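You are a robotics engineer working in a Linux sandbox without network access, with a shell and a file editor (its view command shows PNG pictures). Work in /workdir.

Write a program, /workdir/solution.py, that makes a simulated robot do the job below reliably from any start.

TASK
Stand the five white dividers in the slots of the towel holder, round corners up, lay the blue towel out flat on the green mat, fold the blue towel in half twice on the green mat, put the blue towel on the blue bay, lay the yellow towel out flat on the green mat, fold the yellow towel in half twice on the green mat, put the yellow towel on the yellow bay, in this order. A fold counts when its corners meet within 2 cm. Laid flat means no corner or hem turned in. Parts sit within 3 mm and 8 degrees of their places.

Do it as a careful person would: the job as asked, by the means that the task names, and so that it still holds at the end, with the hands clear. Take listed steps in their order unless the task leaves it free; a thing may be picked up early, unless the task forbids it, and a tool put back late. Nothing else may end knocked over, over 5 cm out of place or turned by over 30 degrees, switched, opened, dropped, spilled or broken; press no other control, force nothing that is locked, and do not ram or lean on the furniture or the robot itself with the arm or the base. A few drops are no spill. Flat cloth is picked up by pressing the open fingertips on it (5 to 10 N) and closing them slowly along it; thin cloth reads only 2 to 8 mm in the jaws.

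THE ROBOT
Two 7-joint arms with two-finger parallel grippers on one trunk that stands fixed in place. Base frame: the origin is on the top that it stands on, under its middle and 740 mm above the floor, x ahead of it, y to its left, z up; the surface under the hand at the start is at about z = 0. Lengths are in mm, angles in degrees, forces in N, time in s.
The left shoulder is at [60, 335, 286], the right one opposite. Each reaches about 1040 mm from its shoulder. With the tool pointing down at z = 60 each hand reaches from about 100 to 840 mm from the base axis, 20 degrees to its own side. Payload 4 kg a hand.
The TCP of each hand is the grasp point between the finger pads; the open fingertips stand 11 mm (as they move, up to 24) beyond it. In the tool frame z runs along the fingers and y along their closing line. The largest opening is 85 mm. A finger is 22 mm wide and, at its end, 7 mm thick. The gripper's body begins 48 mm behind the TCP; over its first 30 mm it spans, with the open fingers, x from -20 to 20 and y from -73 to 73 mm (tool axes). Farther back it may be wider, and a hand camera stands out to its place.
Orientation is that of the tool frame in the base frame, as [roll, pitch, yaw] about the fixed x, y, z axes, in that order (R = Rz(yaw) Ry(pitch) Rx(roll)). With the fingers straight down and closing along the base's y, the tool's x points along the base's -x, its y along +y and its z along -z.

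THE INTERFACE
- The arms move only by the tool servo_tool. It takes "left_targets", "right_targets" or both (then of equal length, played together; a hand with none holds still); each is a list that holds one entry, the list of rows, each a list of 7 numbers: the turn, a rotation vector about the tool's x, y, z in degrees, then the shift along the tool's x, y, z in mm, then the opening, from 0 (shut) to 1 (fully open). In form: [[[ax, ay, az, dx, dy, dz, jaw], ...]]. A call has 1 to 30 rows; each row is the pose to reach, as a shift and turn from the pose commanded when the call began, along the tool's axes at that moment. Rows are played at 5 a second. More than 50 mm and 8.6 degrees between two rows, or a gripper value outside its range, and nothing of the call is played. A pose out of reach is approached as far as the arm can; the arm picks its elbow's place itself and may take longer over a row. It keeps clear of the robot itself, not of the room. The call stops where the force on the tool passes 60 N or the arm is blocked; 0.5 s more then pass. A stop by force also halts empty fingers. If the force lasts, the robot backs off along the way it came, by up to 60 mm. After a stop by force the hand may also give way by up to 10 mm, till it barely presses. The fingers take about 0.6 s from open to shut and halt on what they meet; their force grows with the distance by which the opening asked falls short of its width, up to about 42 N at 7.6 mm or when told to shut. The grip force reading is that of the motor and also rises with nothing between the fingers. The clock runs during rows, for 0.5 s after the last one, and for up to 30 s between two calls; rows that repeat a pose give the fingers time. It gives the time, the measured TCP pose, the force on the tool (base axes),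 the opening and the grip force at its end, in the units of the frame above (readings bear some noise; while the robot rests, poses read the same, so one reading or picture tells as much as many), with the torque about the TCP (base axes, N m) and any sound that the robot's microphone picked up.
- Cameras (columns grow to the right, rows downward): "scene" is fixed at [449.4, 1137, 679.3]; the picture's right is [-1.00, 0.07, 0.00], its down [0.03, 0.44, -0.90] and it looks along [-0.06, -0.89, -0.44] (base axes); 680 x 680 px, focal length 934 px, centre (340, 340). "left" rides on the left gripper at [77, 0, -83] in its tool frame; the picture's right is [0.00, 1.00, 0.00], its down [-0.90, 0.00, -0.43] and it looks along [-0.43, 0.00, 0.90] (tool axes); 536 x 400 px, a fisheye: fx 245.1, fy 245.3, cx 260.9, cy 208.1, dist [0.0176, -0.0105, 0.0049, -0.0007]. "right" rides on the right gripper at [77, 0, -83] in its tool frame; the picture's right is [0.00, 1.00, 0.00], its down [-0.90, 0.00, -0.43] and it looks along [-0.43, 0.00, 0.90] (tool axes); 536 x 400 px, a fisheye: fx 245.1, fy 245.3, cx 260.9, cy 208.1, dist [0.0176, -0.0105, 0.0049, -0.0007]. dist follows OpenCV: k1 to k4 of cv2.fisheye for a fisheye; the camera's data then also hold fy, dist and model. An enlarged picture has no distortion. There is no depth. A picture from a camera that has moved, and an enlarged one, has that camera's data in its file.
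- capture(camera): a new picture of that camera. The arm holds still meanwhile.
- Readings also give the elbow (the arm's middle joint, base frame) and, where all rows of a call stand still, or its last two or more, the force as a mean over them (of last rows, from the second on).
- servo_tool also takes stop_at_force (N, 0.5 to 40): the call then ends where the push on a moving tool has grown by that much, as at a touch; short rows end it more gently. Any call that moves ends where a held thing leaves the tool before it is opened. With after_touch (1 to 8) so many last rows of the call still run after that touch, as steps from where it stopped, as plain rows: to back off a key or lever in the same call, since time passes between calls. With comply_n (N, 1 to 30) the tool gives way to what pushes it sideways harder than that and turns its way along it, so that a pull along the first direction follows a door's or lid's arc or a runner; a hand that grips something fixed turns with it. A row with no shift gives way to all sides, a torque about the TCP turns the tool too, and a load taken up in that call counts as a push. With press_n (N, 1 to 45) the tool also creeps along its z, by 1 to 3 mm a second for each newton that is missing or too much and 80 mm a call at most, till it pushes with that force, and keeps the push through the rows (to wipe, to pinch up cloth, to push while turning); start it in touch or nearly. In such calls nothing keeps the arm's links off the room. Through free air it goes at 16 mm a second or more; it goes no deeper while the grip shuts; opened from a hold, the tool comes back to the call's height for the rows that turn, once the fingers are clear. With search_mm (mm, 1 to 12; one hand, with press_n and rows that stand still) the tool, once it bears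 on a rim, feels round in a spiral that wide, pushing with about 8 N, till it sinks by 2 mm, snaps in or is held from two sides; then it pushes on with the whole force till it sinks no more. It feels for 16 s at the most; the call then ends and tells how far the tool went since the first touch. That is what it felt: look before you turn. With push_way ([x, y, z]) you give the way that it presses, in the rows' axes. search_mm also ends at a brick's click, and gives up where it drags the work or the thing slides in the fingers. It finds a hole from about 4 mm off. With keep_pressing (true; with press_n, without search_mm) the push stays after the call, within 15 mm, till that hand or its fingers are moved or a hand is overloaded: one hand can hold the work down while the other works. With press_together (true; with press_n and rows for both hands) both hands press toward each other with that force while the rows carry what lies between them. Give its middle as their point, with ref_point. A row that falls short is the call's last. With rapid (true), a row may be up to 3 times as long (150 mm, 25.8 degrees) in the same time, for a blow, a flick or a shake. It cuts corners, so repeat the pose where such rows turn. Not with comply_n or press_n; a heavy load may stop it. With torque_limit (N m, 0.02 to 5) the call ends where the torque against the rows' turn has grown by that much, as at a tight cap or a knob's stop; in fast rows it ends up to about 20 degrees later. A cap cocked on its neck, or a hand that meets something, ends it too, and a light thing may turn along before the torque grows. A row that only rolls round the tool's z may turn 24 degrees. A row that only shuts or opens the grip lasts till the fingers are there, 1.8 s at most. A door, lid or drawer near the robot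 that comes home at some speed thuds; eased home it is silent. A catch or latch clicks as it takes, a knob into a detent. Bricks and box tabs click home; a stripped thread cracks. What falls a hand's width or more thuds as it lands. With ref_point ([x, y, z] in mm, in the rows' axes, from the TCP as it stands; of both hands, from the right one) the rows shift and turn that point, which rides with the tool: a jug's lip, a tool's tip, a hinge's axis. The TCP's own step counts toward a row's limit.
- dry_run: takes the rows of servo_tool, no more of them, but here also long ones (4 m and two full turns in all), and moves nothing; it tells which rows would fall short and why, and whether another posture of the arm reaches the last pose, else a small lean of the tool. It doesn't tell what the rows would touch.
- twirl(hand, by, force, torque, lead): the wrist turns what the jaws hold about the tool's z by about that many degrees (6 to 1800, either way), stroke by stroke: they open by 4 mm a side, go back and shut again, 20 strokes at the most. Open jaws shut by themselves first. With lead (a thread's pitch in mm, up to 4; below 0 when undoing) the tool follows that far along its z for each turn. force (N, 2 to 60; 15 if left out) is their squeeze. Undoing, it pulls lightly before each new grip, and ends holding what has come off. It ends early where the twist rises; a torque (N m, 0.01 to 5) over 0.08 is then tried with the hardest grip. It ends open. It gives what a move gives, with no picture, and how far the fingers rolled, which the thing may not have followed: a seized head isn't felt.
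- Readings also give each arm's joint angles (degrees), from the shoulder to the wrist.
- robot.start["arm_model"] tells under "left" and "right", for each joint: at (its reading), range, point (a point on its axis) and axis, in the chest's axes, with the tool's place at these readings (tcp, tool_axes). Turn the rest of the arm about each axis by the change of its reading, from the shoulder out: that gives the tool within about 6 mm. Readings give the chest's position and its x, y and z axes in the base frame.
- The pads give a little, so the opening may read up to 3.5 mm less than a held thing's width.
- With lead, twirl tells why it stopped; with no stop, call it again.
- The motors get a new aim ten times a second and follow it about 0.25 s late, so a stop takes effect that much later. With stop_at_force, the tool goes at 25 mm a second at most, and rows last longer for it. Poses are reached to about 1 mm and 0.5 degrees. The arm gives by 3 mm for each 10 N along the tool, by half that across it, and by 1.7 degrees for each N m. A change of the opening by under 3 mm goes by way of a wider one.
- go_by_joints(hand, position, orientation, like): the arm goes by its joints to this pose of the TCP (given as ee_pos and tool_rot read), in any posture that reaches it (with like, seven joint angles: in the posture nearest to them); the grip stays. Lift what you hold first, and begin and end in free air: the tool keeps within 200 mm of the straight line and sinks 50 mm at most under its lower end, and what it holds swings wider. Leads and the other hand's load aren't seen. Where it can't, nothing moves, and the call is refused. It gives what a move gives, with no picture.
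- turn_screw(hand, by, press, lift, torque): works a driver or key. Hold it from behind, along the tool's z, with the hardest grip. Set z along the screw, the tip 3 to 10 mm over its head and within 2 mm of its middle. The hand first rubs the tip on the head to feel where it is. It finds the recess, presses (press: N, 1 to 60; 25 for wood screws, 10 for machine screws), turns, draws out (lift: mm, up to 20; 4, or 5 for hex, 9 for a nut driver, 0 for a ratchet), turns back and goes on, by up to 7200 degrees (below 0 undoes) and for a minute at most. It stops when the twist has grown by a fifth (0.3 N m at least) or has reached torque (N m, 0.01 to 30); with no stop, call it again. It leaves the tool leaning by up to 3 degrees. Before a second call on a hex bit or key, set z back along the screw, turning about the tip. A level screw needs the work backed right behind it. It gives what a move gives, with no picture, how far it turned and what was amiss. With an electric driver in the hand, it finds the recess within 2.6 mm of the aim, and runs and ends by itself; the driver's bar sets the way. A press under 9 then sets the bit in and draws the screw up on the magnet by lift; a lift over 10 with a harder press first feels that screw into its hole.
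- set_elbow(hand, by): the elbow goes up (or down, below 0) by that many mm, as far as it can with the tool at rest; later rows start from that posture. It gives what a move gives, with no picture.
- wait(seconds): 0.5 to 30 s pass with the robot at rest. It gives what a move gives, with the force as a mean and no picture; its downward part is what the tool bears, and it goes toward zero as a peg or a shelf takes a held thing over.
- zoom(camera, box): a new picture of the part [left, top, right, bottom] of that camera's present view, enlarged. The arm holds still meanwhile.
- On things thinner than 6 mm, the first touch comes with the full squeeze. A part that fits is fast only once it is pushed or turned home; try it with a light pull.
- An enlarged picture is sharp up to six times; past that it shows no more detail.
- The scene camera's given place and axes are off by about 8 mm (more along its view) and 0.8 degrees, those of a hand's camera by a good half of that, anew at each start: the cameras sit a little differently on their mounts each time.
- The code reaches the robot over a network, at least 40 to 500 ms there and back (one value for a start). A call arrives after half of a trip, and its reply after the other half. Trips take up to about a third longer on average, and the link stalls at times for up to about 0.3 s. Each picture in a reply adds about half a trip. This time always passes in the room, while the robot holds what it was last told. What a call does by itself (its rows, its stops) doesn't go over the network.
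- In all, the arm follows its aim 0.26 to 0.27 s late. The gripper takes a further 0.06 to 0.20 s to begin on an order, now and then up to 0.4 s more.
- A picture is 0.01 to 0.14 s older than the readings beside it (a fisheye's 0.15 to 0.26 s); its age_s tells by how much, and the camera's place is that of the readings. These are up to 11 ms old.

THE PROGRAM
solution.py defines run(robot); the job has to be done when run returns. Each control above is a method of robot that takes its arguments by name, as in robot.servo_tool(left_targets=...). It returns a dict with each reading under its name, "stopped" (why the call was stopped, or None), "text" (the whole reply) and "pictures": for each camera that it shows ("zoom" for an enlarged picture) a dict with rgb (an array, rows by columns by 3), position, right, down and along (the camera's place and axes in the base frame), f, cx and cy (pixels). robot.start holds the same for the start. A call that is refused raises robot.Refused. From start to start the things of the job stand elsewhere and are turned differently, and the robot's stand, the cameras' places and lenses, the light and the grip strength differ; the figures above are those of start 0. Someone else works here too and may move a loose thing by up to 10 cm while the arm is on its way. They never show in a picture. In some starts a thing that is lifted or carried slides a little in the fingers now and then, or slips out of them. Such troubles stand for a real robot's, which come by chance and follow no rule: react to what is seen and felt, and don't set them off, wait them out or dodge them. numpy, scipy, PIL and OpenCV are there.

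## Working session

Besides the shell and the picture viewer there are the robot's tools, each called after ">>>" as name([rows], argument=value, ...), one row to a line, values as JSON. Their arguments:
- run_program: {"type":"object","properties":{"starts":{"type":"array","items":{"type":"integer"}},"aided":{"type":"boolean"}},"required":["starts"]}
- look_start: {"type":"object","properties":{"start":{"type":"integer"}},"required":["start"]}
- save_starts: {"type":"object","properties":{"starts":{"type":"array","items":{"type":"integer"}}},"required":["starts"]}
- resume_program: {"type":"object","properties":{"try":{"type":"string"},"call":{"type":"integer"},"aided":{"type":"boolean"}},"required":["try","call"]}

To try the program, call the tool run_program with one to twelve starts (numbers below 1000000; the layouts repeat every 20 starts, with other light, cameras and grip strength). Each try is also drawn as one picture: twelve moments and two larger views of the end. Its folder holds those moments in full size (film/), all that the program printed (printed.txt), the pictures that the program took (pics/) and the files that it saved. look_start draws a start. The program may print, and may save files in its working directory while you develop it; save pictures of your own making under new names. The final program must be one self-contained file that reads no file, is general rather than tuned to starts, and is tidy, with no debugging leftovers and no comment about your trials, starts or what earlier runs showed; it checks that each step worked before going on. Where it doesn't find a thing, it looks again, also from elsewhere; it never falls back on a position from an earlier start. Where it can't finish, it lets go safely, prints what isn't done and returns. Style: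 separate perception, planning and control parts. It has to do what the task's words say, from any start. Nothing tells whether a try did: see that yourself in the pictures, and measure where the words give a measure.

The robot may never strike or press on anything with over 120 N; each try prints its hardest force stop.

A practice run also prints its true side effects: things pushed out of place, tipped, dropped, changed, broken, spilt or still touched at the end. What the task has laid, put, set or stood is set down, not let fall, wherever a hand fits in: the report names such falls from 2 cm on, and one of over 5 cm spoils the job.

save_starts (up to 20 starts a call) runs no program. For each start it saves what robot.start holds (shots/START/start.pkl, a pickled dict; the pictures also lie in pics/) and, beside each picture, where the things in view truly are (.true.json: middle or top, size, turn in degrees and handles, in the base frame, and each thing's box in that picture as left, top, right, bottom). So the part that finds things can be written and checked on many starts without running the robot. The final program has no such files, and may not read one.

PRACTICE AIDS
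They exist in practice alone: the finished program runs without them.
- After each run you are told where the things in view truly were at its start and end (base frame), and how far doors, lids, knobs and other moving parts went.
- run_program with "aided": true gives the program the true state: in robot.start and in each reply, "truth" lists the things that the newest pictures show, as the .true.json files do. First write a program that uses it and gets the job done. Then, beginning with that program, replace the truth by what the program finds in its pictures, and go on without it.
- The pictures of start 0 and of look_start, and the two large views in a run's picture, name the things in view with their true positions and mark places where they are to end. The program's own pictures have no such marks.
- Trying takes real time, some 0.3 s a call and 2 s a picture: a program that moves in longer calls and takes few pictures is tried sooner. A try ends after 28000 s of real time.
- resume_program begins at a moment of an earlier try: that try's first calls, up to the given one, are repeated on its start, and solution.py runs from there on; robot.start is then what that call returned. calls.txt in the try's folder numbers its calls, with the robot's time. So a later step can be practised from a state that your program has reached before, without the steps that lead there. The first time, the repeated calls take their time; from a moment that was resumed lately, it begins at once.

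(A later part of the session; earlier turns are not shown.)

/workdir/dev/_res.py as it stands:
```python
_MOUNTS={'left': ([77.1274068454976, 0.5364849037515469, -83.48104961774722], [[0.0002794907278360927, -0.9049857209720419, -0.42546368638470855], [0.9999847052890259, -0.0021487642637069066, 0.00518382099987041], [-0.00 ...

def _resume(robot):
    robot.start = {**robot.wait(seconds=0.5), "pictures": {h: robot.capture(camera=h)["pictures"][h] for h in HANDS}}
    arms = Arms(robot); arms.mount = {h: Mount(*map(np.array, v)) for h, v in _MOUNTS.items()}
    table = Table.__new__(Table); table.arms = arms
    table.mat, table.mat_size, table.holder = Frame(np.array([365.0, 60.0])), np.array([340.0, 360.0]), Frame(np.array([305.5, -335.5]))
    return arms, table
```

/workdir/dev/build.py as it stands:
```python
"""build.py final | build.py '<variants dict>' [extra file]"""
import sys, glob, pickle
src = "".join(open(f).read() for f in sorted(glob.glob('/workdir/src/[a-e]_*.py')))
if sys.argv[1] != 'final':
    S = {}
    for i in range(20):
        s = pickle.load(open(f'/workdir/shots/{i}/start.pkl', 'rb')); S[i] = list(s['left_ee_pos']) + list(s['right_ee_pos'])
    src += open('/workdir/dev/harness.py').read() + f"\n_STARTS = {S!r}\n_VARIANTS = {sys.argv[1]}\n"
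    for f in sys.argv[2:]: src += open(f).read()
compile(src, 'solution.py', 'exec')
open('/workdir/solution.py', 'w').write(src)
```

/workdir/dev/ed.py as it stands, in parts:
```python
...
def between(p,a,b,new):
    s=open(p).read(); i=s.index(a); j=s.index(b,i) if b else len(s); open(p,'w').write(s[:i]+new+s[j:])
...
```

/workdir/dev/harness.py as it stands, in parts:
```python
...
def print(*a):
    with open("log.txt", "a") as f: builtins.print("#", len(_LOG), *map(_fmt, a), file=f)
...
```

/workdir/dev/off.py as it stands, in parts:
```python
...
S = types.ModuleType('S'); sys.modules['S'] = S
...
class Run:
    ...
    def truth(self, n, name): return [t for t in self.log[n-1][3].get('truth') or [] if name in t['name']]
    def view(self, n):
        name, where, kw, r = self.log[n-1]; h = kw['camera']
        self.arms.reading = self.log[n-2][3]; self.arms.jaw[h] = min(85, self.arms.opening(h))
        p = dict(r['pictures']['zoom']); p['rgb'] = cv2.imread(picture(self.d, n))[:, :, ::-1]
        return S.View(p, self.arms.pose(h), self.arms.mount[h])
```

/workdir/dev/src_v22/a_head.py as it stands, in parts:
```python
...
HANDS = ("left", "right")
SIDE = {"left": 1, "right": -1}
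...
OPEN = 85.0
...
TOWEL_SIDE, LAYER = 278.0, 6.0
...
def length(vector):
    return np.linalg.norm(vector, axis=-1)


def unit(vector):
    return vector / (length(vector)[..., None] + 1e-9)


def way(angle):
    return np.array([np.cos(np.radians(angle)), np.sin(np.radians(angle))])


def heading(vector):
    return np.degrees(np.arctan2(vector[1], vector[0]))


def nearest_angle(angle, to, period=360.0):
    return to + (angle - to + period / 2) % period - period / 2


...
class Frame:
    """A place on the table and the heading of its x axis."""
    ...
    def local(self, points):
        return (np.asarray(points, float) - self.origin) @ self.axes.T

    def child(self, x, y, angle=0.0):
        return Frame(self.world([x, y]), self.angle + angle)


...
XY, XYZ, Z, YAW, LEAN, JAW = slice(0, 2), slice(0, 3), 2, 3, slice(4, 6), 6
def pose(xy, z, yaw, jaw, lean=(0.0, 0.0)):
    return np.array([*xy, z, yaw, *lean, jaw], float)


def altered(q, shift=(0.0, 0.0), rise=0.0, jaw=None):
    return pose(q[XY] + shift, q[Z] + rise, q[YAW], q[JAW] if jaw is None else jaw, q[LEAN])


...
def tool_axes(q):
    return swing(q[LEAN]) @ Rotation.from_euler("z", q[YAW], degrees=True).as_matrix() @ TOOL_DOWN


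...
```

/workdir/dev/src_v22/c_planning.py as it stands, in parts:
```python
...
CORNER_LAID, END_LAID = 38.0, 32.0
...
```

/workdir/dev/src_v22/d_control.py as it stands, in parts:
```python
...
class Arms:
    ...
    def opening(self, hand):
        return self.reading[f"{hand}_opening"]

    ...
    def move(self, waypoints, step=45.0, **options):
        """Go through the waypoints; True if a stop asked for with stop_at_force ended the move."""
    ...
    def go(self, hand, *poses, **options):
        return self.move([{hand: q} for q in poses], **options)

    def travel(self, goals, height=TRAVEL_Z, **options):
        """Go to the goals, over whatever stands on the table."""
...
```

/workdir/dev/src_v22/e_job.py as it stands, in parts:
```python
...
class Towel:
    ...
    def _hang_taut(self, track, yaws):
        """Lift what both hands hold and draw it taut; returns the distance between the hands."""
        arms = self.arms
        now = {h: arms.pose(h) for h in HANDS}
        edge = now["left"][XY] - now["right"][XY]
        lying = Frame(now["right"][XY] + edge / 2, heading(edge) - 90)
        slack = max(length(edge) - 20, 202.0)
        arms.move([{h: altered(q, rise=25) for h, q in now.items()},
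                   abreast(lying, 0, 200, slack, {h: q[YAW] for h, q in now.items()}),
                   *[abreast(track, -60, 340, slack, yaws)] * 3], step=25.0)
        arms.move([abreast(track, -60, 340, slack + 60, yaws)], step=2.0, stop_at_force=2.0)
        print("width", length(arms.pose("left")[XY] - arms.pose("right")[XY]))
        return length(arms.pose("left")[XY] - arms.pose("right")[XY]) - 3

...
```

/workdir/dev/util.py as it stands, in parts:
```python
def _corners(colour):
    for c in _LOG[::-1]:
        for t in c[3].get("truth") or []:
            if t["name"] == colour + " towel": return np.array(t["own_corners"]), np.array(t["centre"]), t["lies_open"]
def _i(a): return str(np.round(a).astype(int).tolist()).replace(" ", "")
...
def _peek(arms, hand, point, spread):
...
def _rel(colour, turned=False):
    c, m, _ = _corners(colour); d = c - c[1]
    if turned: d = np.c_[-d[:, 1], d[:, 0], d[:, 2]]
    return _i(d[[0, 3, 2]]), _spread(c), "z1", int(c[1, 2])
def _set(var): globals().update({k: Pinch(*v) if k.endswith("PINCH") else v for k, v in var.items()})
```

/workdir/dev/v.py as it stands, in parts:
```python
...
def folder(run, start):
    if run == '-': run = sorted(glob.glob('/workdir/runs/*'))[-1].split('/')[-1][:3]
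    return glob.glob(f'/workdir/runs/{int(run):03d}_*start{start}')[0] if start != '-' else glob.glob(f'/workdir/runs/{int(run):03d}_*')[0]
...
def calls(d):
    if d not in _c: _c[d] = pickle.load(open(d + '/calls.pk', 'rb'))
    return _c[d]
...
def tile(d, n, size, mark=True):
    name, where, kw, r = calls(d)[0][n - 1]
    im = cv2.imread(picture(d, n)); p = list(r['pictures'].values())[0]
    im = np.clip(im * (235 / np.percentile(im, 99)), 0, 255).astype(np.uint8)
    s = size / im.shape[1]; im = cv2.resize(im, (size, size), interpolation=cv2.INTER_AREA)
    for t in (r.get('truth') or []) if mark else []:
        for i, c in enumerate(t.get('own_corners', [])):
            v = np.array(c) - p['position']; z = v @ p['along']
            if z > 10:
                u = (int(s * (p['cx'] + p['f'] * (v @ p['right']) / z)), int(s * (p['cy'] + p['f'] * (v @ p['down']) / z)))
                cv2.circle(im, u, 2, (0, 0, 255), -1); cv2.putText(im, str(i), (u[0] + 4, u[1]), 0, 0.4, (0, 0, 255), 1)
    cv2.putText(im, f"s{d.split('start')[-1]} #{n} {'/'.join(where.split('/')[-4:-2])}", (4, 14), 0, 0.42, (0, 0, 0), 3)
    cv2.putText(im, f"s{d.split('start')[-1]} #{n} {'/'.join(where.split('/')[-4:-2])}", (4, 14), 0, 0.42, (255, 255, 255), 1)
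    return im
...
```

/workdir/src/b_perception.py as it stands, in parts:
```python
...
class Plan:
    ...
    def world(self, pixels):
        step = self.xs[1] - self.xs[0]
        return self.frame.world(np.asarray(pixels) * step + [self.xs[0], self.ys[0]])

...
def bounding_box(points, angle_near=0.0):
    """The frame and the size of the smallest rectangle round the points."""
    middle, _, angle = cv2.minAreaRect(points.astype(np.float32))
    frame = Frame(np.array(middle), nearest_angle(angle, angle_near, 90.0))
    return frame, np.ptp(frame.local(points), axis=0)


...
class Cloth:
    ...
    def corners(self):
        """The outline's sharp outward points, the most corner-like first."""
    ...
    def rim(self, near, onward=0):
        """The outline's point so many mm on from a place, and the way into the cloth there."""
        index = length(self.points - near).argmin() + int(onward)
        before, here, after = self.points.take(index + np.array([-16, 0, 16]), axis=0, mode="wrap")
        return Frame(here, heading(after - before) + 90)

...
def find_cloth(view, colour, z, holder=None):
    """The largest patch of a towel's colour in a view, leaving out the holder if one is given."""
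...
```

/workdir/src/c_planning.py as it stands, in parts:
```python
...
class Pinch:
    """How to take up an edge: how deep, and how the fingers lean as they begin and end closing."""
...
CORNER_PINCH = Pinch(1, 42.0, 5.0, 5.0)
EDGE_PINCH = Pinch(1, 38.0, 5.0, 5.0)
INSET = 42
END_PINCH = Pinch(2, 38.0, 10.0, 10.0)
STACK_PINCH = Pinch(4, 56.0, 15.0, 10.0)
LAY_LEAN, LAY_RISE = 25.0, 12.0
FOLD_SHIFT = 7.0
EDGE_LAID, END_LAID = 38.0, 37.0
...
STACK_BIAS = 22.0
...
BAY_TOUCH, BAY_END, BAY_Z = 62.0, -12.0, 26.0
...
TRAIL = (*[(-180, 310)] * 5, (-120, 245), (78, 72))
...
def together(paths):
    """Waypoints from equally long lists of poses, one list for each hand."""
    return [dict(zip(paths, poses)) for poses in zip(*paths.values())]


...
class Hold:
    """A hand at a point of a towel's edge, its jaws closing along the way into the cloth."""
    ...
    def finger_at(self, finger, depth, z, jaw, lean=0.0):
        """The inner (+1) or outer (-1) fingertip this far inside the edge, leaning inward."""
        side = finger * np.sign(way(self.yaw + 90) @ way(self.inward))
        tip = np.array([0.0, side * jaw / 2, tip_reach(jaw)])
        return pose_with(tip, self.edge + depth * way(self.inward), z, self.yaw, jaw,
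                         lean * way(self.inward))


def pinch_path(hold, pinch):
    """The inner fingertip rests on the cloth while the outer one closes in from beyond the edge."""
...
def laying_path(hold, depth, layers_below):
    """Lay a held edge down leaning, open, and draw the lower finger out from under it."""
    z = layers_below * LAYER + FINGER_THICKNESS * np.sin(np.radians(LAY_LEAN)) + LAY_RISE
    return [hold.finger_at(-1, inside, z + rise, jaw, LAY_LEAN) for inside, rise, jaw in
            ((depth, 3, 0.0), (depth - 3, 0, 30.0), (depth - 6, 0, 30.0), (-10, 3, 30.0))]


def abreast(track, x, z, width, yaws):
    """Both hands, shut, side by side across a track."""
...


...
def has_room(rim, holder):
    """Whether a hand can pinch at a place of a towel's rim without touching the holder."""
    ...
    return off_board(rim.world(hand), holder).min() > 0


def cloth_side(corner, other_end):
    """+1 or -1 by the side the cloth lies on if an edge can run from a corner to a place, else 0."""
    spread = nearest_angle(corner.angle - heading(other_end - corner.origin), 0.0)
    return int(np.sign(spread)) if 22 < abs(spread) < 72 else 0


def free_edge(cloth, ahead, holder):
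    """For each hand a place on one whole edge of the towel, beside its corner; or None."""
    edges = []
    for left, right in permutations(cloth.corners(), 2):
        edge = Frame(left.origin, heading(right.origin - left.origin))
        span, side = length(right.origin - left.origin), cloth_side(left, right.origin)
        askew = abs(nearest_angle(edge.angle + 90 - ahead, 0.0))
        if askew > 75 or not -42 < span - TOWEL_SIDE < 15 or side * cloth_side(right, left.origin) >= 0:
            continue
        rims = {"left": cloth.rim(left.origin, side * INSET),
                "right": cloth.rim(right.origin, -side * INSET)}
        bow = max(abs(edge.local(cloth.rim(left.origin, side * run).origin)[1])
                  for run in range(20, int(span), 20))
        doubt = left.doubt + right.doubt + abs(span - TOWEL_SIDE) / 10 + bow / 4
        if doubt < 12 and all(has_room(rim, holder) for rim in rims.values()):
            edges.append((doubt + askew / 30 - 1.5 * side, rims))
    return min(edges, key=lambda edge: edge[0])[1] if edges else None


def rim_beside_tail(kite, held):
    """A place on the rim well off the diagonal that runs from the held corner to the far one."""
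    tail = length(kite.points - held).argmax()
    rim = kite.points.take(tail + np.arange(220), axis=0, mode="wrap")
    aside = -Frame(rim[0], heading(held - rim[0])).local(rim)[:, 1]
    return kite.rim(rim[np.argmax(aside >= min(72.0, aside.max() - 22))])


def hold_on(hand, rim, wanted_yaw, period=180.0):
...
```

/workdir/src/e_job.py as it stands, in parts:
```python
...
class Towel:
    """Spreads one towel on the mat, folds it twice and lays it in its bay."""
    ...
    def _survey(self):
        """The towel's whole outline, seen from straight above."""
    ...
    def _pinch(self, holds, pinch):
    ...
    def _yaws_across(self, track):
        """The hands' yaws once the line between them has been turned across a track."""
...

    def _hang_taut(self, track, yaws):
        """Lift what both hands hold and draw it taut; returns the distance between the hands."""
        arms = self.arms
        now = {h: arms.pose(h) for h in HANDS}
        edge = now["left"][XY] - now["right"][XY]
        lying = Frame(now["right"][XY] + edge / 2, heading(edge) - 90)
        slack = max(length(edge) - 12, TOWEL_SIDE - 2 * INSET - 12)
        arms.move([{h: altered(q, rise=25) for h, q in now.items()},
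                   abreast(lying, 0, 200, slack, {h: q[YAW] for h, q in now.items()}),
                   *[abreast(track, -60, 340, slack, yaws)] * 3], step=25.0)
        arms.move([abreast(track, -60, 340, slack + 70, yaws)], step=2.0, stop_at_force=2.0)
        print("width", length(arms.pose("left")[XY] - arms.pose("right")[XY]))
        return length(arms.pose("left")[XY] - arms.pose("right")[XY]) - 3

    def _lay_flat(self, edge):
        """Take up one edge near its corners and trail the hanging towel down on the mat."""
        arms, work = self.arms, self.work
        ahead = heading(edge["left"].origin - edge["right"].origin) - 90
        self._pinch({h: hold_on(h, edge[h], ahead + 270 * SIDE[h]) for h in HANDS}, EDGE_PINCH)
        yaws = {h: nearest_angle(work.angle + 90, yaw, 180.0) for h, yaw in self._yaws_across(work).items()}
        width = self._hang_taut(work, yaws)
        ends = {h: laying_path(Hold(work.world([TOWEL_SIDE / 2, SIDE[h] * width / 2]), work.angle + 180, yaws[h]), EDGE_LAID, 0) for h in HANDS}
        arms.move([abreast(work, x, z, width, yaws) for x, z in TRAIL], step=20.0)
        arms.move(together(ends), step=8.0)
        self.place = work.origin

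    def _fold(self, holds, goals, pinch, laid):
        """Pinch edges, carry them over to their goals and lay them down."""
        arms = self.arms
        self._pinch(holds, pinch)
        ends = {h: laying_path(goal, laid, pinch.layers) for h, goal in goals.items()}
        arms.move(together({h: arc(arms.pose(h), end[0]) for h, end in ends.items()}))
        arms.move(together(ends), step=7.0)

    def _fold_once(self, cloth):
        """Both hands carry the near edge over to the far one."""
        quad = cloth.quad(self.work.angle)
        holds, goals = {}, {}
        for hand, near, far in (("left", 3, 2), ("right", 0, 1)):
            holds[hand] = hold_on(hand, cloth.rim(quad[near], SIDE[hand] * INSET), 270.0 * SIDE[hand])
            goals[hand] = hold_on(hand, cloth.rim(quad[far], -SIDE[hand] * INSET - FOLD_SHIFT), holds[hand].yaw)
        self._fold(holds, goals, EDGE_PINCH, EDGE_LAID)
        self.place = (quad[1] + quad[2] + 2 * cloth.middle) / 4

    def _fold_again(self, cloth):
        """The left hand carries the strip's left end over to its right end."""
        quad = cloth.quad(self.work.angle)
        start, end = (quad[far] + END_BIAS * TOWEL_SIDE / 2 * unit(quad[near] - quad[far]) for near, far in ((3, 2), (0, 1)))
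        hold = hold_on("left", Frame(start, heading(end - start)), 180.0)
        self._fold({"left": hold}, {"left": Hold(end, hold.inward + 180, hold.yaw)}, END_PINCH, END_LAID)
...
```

```bash
cd /workdir && python3 dev/v.py pics '23:0:91,109,194' 23:2:181 '23:0,2:put_away' '23:1:90,113' '23:6:80,103' 300 6 2>&1 | tail -1; python3 - <<'E'
import sys; sys.path.insert(0,'dev'); from v import *
for s in (0,1,5,6):
    log=calls(folder(23,s))[0]
    print(s,[(n,log[n][1].split('/')[2 if '_spread' in log[n][1] else 1][:9]) for n,c in enumerate(log,1) if c[0]=='zoom' and 'survey' in c[1] and n<len(log) and 'survey' not in log[n][1]])
E
```

```text
ValueError: 90 is not in list
0 [(56, '_free_an_'), (80, '_lay_flat'), (91, '_fold_onc'), (100, '_fold_aga'), (109, '_put_away'), (128, '_free_an_'), (153, '_lay_flat'), (164, '_lay_flat'), (175, '_fold_onc'), (185, '_fold_aga'), (194, '_put_away')]
1 [(55, '_free_an_'), (79, '_free_an_'), (103, '_lay_flat'), (114, '_lay_flat'), (125, '_fold_onc'), (134, '_fold_aga'), (143, '_put_away'), (162, '_free_an_'), (187, '_lay_flat'), (198, '_fold_onc'), (207, '_fold_aga'), (216, '_put_away')]
5 [(57, '_free_an_'), (81, '_lay_flat'), (92, '_fold_onc'), (102, '_fold_aga'), (111, '_put_away'), (130, '_free_an_'), (155, '_free_an_'), (179, '_lay_flat'), (190, '_lay_flat'), (201, '_shake_ou'), (214, '_free_an_'), (237, '_lay_flat'), (252, '_lay_flat')]
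6 [(56, '_free_an_'), (80, '_free_an_'), (104, '_lay_flat'), (115, '_fold_onc'), (125, '_fold_aga'), (134, '_put_away'), (153, '_free_an_'), (178, '_lay_flat'), (190, '_free_an_'), (213, '_lay_flat'), (227, '_fold_onc'), (236, '_fold_aga'), (245, '_put_away')]
```

```bash
cd /workdir && python3 dev/v.py pics '23:0:91,109,194' '23:0:put_away' 23:5:put_away 23:0:153,164 23:1:79,103,114 23:5:155,179,190,252 23:6:80,104,236 250 6 2>&1 | tail -1
```

```text
18 tiles
```

View /workdir/pics/sheet.jpg

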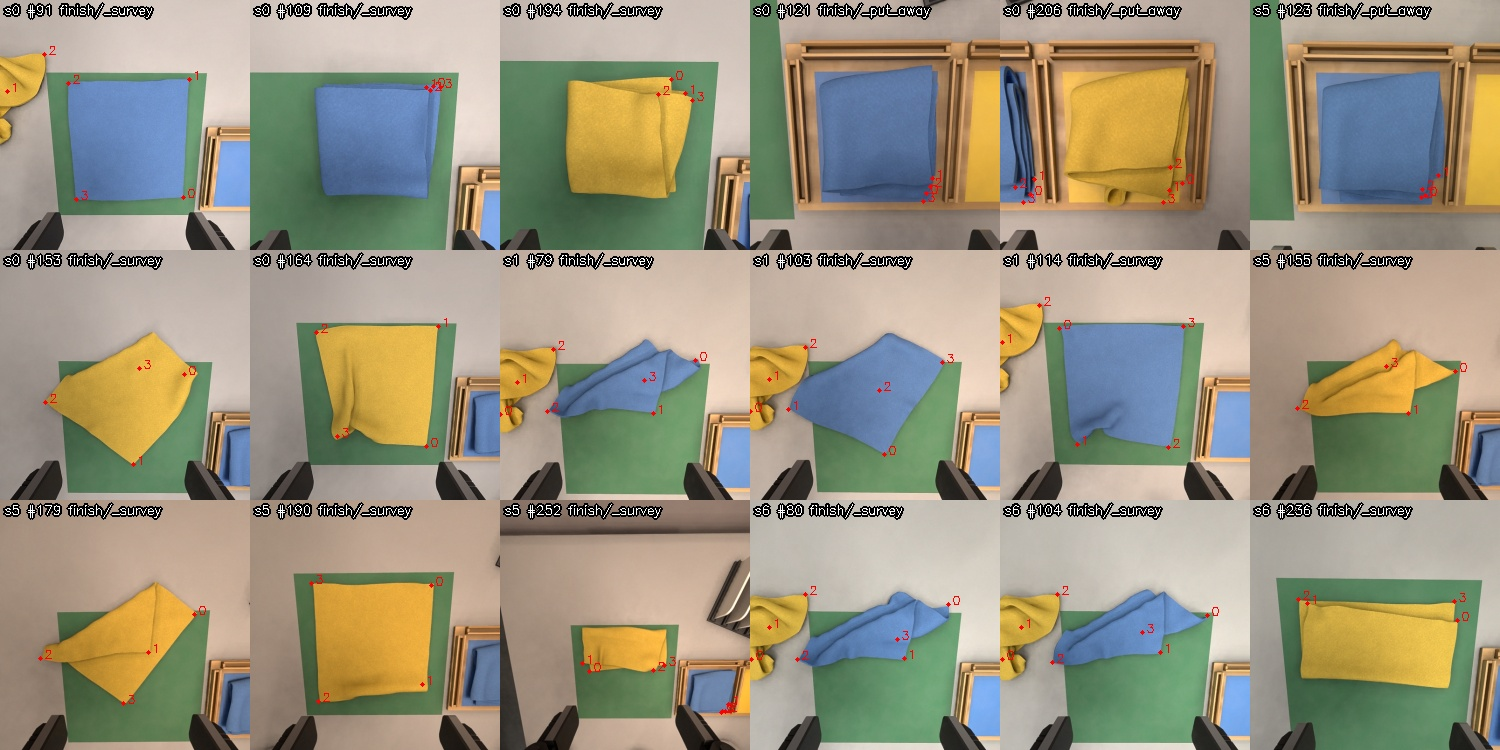

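```bash
cd /workdir && cat > dev/x_carry.py <<'E'
def _custom_run(robot):
    _set(V)
    arms, table = _resume(robot)
    towel = Towel(arms, table, "blue"); towel.folds = 2; towel.place = np.array([447.0, -9.0])
    cloth = towel._survey(); print("quarter", *_rel("blue"))
    arms.travel({"left": pose([655, 150], 70, 228, OPEN, 20 * way(228))}, height=130.0)
    def peek(tag, z=25, s=17):
        _peek(arms, "left", [490, -20, z], s); c = _corners("blue")[0]; q = arms.pose("right")
        print(tag, _i(c[[1, 0, 3, 2]] - (q[XYZ] + tool_axes(q)[:, 2] * 24)), *_rel("blue")[:2], "tipz", q[Z] - 24, arms.opening("right"))
    hand = "right"
    box, size = bounding_box(cloth.points, 0.0)
    hold = hold_on(hand, box.child(STACK_BIAS, -size[1] / 2, 90.0), -180.0)
    path = pinch_path(hold, STACK_PINCH)
    arms.travel({hand: altered(path[0], rise=40)}, height=130.0); arms.go(hand, *path[:2], step=12.0)
    arms.go(hand, *path, press_n=8.0); peek("pinched")
    depth = STACK_PINCH.depth; hang = size[1] - depth + 25
    arms.go(hand, hold.finger_at(1, depth + 10, 55, 0.0, STACK_PINCH.last_lean), step=15.0); peek("lifting", 35)
    arms.go(hand, hold.finger_at(1, hang, hang, 0.0), hold.finger_at(1, hang, hang + 30, 0.0), step=15.0); peek("hanging", 90, 22)
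    goal = Hold(hold.edge + [0, 70], hold.inward, hold.yaw)
    arms.go(hand, goal.finger_at(1, BAY_TOUCH, hang + 30, 0.0), goal.finger_at(1, BAY_TOUCH, hang, 0.0), step=18.0)
    arms.go(hand, goal.finger_at(1, BAY_TOUCH, hang - 15, 0.0), goal.finger_at(1, BAY_TOUCH - 35, hang - 40, 0.0),
            goal.finger_at(1, BAY_END, BAY_Z, 0.0), step=9.0); peek("laid")
    arms.go(hand, *[goal.finger_at(1, BAY_END + 8, BAY_Z + 4, 60.0)] * 2, step=6.0); peek("opened")
    arms.go(hand, goal.finger_at(1, BAY_END - 20, BAY_Z + 14, 60.0), goal.finger_at(1, BAY_END - 20, 90, 60.0), step=6.0); peek("out")
E
python3 dev/build.py '{"all":{"V":{}}}' dev/_res.py dev/util.py dev/x_carry.py
```

```text
(no output)
```

>>> resume_program(try="019_start9", call=238, aided=true)

```text
start 9: the program ran to its end; ended at 458 s after 29 calls; force stops 0; side effects: none; picture: runs/024_start9/film.png
truly, at the start (base frame, mm): white divider middle [580.0, -417.0, 44.0], turned 13.0 degrees; white divider middle [571.0, -376.0, 44.0], turned 13.0 degrees; white divider middle [562.0, -335.0, 44.0], turned 13.0 degrees; white divider middle [553.0, -294.0, 44.0], turned 13.0 degrees; white divider middle [544.0, -253.0, 44.0], turned 13.0 degrees; blue towel middle [281.0, 348.0, 23.0], its own corners [[221.0, 386.0, 3.0], [297.0, 330.0, 4.0], [364.0, 234.0, 12.0], [226.0, 411.0, 38.0]], 27% lying open; green mat top [365.0, 60.0, 0.0], turned -90.0 degrees; blue bay top [305.0, -237.0, 12.0], turned -90.0 degrees; yellow towel middle [481.0, 348.0, 23.0], its own corners [[421.0, 386.0, 3.0], [497.0, 330.0, 4.0], [566.0, 236.0, 12.0], [426.0, 409.0, 37.0]], 27% lying open; yellow bay top [305.0, -433.0, 12.0], turned -90.0 degrees; divider stand middle [562.0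, -335.0, 9.0], turned 13.0 degrees; wooden towel holder middle [315.0, -335.0, 13.0], turned -90.0 degrees
truly, at the end (base frame, mm): white divider middle [312.0, -531.0, 50.0], turned 0.0 degrees; white divider middle [409.0, -434.0, 50.0], turned 90.0 degrees; white divider middle [312.0, -336.0, 50.0], turned 0.0 degrees; white divider middle [409.0, -237.0, 50.0], turned 90.0 degrees; white divider middle [312.0, -141.0, 50.0], turned 0.0 degrees; blue towel middle [449.0, -12.0, 12.0], its own corners [[511.0, -80.0, 10.0], [503.0, -78.0, 3.0], [514.0, -65.0, 29.0], [502.0, -86.0, 12.0]], 27% lying open; green mat top [365.0, 60.0, 0.0], turned -90.0 degrees; blue bay top [306.0, -238.0, 12.0], turned -90.0 degrees; yellow towel middle [481.0, 348.0, 23.0], its own corners [[421.0, 386.0, 3.0], [497.0, 330.0, 4.0], [566.0, 236.0, 12.0], [426.0, 409.0, 37.0]], 27% lying open; yellow bay top [306.0, -433.0, 12.0], turned -90.0 degrees; divider stand middle [562.0, -335.0, 9.0], turned 13.0 degrees; wooden towel holder middle [316.0, -336.0, 13.0], turned -90.0 degrees
```

```bash
cd /workdir && d=$(ls -d runs/* | tail -1) && echo $d && cut -c1-220 $d/log.txt | head -20 && sed -i 's/    s = size \/ im.shape\[1\]; im = cv2.resize(im, (size, size), interpolation=cv2.INTER_AREA)/    s = size \/ im.shape[1]; im = cv2.resize(im, (size, size), interpolation=cv2.INTER_AREA)\n    if "peek" in where and not mark: im = np.ascontiguousarray(im[::-1, ::-1])/' dev/v.py && python3 dev/v.py pics '-:-:peek' 440 3 nomark
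```

```text
runs/024_start9
# 0 variant 19 {'V': {}}
# 7 quarter [[2,9,7],[-4,-12,9],[1,6,29]] [21 29] z1 3
# 13 pinched [[30,-22,6],[42,-11,17],[33,-19,41],[37,5,44]] [[12,11,11],[3,3,35],[7,27,38]] [27 47] tipz 10.0 9.1
# 16 lifting [[29,-23,2],[43,-12,16],[34,-18,41],[38,7,43]] [[14,11,14],[5,5,39],[9,30,41]] [31 51] tipz 50.8 8.2
# 19 hanging [[29,-21,7],[42,-10,17],[34,-10,44],[37,16,41]] [[13,11,10],[5,11,37],[8,37,34]] [37 50] tipz 144.3 8.2
# 23 laid [[30,-21,7],[42,-10,17],[34,-10,44],[40,14,40]] [[12,11,10],[4,11,37],[10,35,33]] [36 49] tipz 26.9 8.2
# 26 opened [[40,-30,-21],[48,-32,-13],[38,-36,2],[51,-17,6]] [[8,-2,8],[-2,-6,23],[11,13,27]] [23 31] tipz 24.0 59.5
# 29 out [[41,-1,-82],[49,-3,-75],[40,-9,-73],[52,12,-56]] [[8,-2,7],[-1,-8,9],[11,13,26]] [24 31] tipz 85.1 59.5
# 29 real 85.8
6 tiles
```

View /workdir/pics/sheet.jpg

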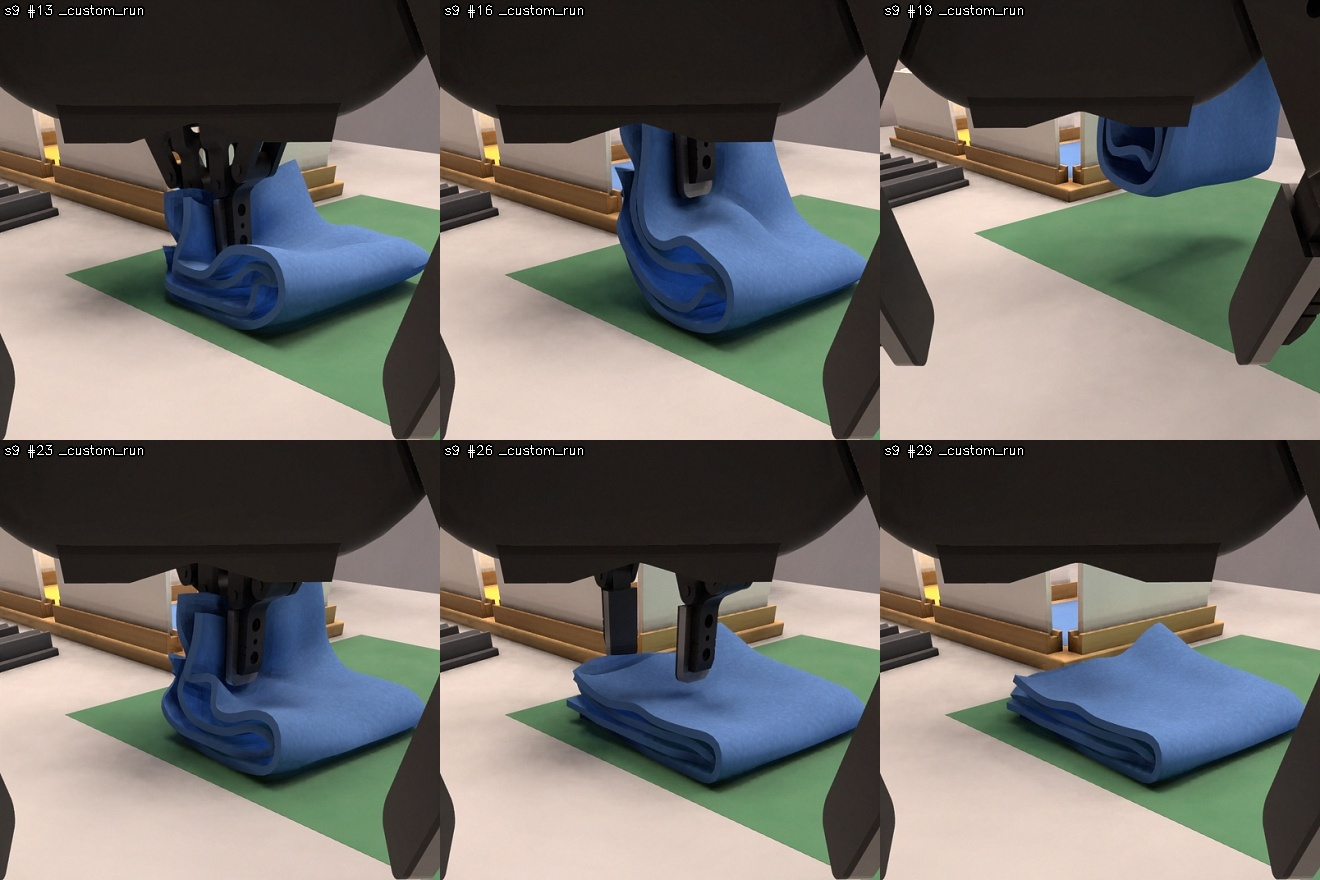

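```bash
cd /workdir && cat > /tmp/o.py <<'E'
import sys; sys.path.insert(0,'/workdir/dev')
from off import *
H=S.Frame(np.array([305.,-335.]))
for run,s,n,col in ((23,1,79,'blue'),(23,5,155,'yellow'),(23,6,80,'blue'),(19,12,287,'yellow'),(23,6,104,'blue'),(23,5,179,'yellow')):
    r=Run(run,s); v=r.view(n); k=S.find_cloth(v,col,6.0,H); print(s,n,np.array(r.truth(n,col+' towel')[0]['own_corners']).astype(int).tolist())
    print('  ',[(c.origin.astype(int).tolist(),int(c.angle),round(c.doubt,1)) for c in k.corners()[:5]])
E
python3 /tmp/o.py; grep -E "neat" runs/023_start5/log.txt | tail -7
```

```text
1 79 [[544, -89, 5], [422, 4, 3], [429, 255, 28], [501, 28, 3]]
   [([422, 5], 35, 1.4), ([425, 263], -74, 2.4), ([584, 31], 173, 3.1), ([542, -87], 119, 6.7), ([524, -95], 100, 8.7)]
5 155 [[511, -106, 16], [415, -6, 3], [426, 257, 24], [524, 51, 3]]
   [([425, 261], -71, 1.1), ([416, -5], 41, 2.0), ([577, 36], 172, 3.0), ([512, -109], 94, 4.2), ([483, 230], 222, 5.6)]
6 80 [[548, -86, 4], [425, 10, 3], [425, 259, 29], [471, 28, 3]]
   [([422, 268], -72, 1.6), ([425, 12], 36, 1.7), ([576, 28], 191, 4.5), ([546, -84], 132, 5.0), ([475, 232], 219, 5.4)]
12 287 [[543, -86, 8], [429, 13, 3], [423, 261, 26], [468, 33, 3]]
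   [([420, 266], -70, 1.1), ([430, 14], 39, 2.0), ([579, 20], 179, 3.9), ([476, 234], 221, 5.8), ([540, -84], 120, 7.6)]
6 104 [[522, -99, 16], [440, 2, 3], [417, 254, 27], [485, 45, 3]]
   [([415, 261], -55, 1.3), ([441, 3], 43, 2.2), ([521, -102], 94, 5.1), ([490, 225], 216, 6.1), ([580, 36], 189, 9.2)]
5 179 [[527, -88, 3], [441, 20, 8], [427, 280, 14], [309, 80, 3]]
   [([526, -85], 98, 0.9), ([309, 81], 8, 1.7), ([592, 9], 177, 2.9), ([428, 281], -66, 4.4), ([456, 270], 227, 5.6)]
# 155 neat 0 [-113.9 93.3] [-12.4 -135.0] 45.1
# 179 neat 0 [24.0 -34.8] [-101.7 -13.3] 62.9
# 190 neat 0 [1.0 0.9] [-27.9 -8.0] 92.3
# 201 neat 0 [2.6 -1.8] [-12.6 -11.7] 97.7
# 214 neat 0 [-110.1 -40.9] [-190.7 -127.9] 37.6
# 237 neat 0 [-132.9 15.9] [-134.3 -76.7] 46.9
# 252 neat 0 [-128.8 9.7] [-88.8 -105.3] 50.1
```

```bash
cd /workdir && python3 - <<'E'
import sys; sys.path.insert(0,'dev'); from ed import *
sub(C,"22 < abs(spread) < 72","10 < abs(spread) < 72","STACK_PINCH = Pinch(4, 56.0, 15.0, 10.0)","STACK_PINCH = Pinch(4, 68.0, 12.0, 10.0)\nBY_EDGE = False\nCORNER_LAID = 42.0\nBEYOND = {'left': 8.0, 'right': 2.0}")
between(C,'def free_edge','def rim_beside_tail','''def free_edge(cloth, ahead, holder):
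    """For each hand a corner of one whole edge of the towel, at best the near one; or None."""
    edges = []
    for left, right in permutations([c for c in cloth.corners() if has_room(c, holder)], 2):
        edge = Frame(left.origin, heading(right.origin - left.origin))
        span, side = length(right.origin - left.origin), cloth_side(left, right.origin)
        askew = abs(nearest_angle(edge.angle + 90 - ahead, 0.0))
        if askew < 75 and -42 < span - TOWEL_SIDE < 15 and side * cloth_side(right, left.origin) < 0:
            bow = max(abs(edge.local(cloth.rim(left.origin, side * run).origin)[1])
                      for run in range(20, int(span), 20))
            doubt = left.doubt + right.doubt + abs(span - TOWEL_SIDE) / 10 + bow / 4
            if doubt < 11:
                edges.append((doubt + askew / 30 - 1.5 * side, {"left": left, "right": right}))
    return min(edges, key=lambda edge: edge[0])[1] if edges else None


def quad_corner(quad, index):
    """The frame of a quadrangle's corner, facing inward."""
    sides = unit(quad[[index - 1, (index + 1) % 4]] - quad[index])
    return Frame(quad[index], heading(sides.sum(axis=0)))


''')
sub(J,"TOWEL_SIDE - 2 * INSET - 12)","202.0)","length(edge) - 12,","length(edge) - 20,")
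between(J,"    def _lay_flat","    def _fold(",'''    def _lay_flat(self, edge):
        """Take up one edge by its corners and trail the hanging towel down on the mat."""
        arms, work = self.arms, self.work
        ahead = heading(edge["left"].origin - edge["right"].origin) - 90
        self._pinch({h: hold_on(h, edge[h], ahead + 200 * SIDE[h]) for h in HANDS}, CORNER_PINCH)
        square = {h: nearest_angle(work.angle + 90, yaw, 180.0) for h, yaw in self._yaws_across(work).items()}
        yaws = {h: square[h] + 15 * SIDE[h] for h in HANDS}
        width = self._hang_taut(work, yaws)
        depth = (TOWEL_SIDE - width) / np.sqrt(2)
        ends = {h: laying_path(Hold(work.world(np.array([1, SIDE[h]]) * TOWEL_SIDE / 2), work.angle + 180 + 45 * SIDE[h], square[h] + 45 * SIDE[h]), depth, 0) for h in HANDS}
        arms.move([abreast(work, x, z, width, yaws) for x, z in TRAIL], step=20.0)
        arms.move(together(ends), step=8.0)
        self.place = work.origin

''')
between(J,"    def _fold_once","        self.place = (quad[1]",'''    def _fold_once(self, cloth):
        """Both hands carry the near corners over to the far ones."""
        quad = cloth.quad(self.work.angle)
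        holds, goals = {}, {}
        for hand, near, far in (("left", 3, 2), ("right", 0, 1)):
            shift = FOLD_SHIFT * unit(quad[1] - quad[2])
            if BY_EDGE:
                start = Frame(quad[near], heading(quad[3] - quad[0]) - 90).child(0.0, -SIDE[hand] * INSET)
                end = Frame(quad[far] + shift, heading(quad[2] - quad[1]) + 90).child(0.0, SIDE[hand] * INSET)
            else:
                start, end = quad_corner(quad, near), quad_corner(quad + shift + BEYOND[hand] * unit(quad[far] - quad[near]), far)
            holds[hand] = hold_on(hand, start, (270.0 if BY_EDGE else 45.0) * SIDE[hand])
            goals[hand] = hold_on(hand, end, holds[hand].yaw + (0 if BY_EDGE else 90) * SIDE[hand])
        self._fold(holds, goals, *((EDGE_PINCH, EDGE_LAID) if BY_EDGE else (CORNER_PINCH, CORNER_LAID)))
''')
E
python3 dev/build.py '{"all":{"SLOTS":(),"ROUNDS":7},1:{"STACK_BIAS":36},2:{"STACK_PINCH":(4,68,15,28)},3:{"STACK_PINCH":(4,74,5,0),"STACK_BIAS":30},5:{"BY_EDGE":1},6:{"BY_EDGE":1,"STACK_BIAS":36},7:{"BY_EDGE":1,"STACK_PINCH":(4,68,15,28)},8:{"BY_EDGE":1,"STACK_PINCH":(4,74,5,0),"STACK_BIAS":30}}'
```

```text
(no output)
```

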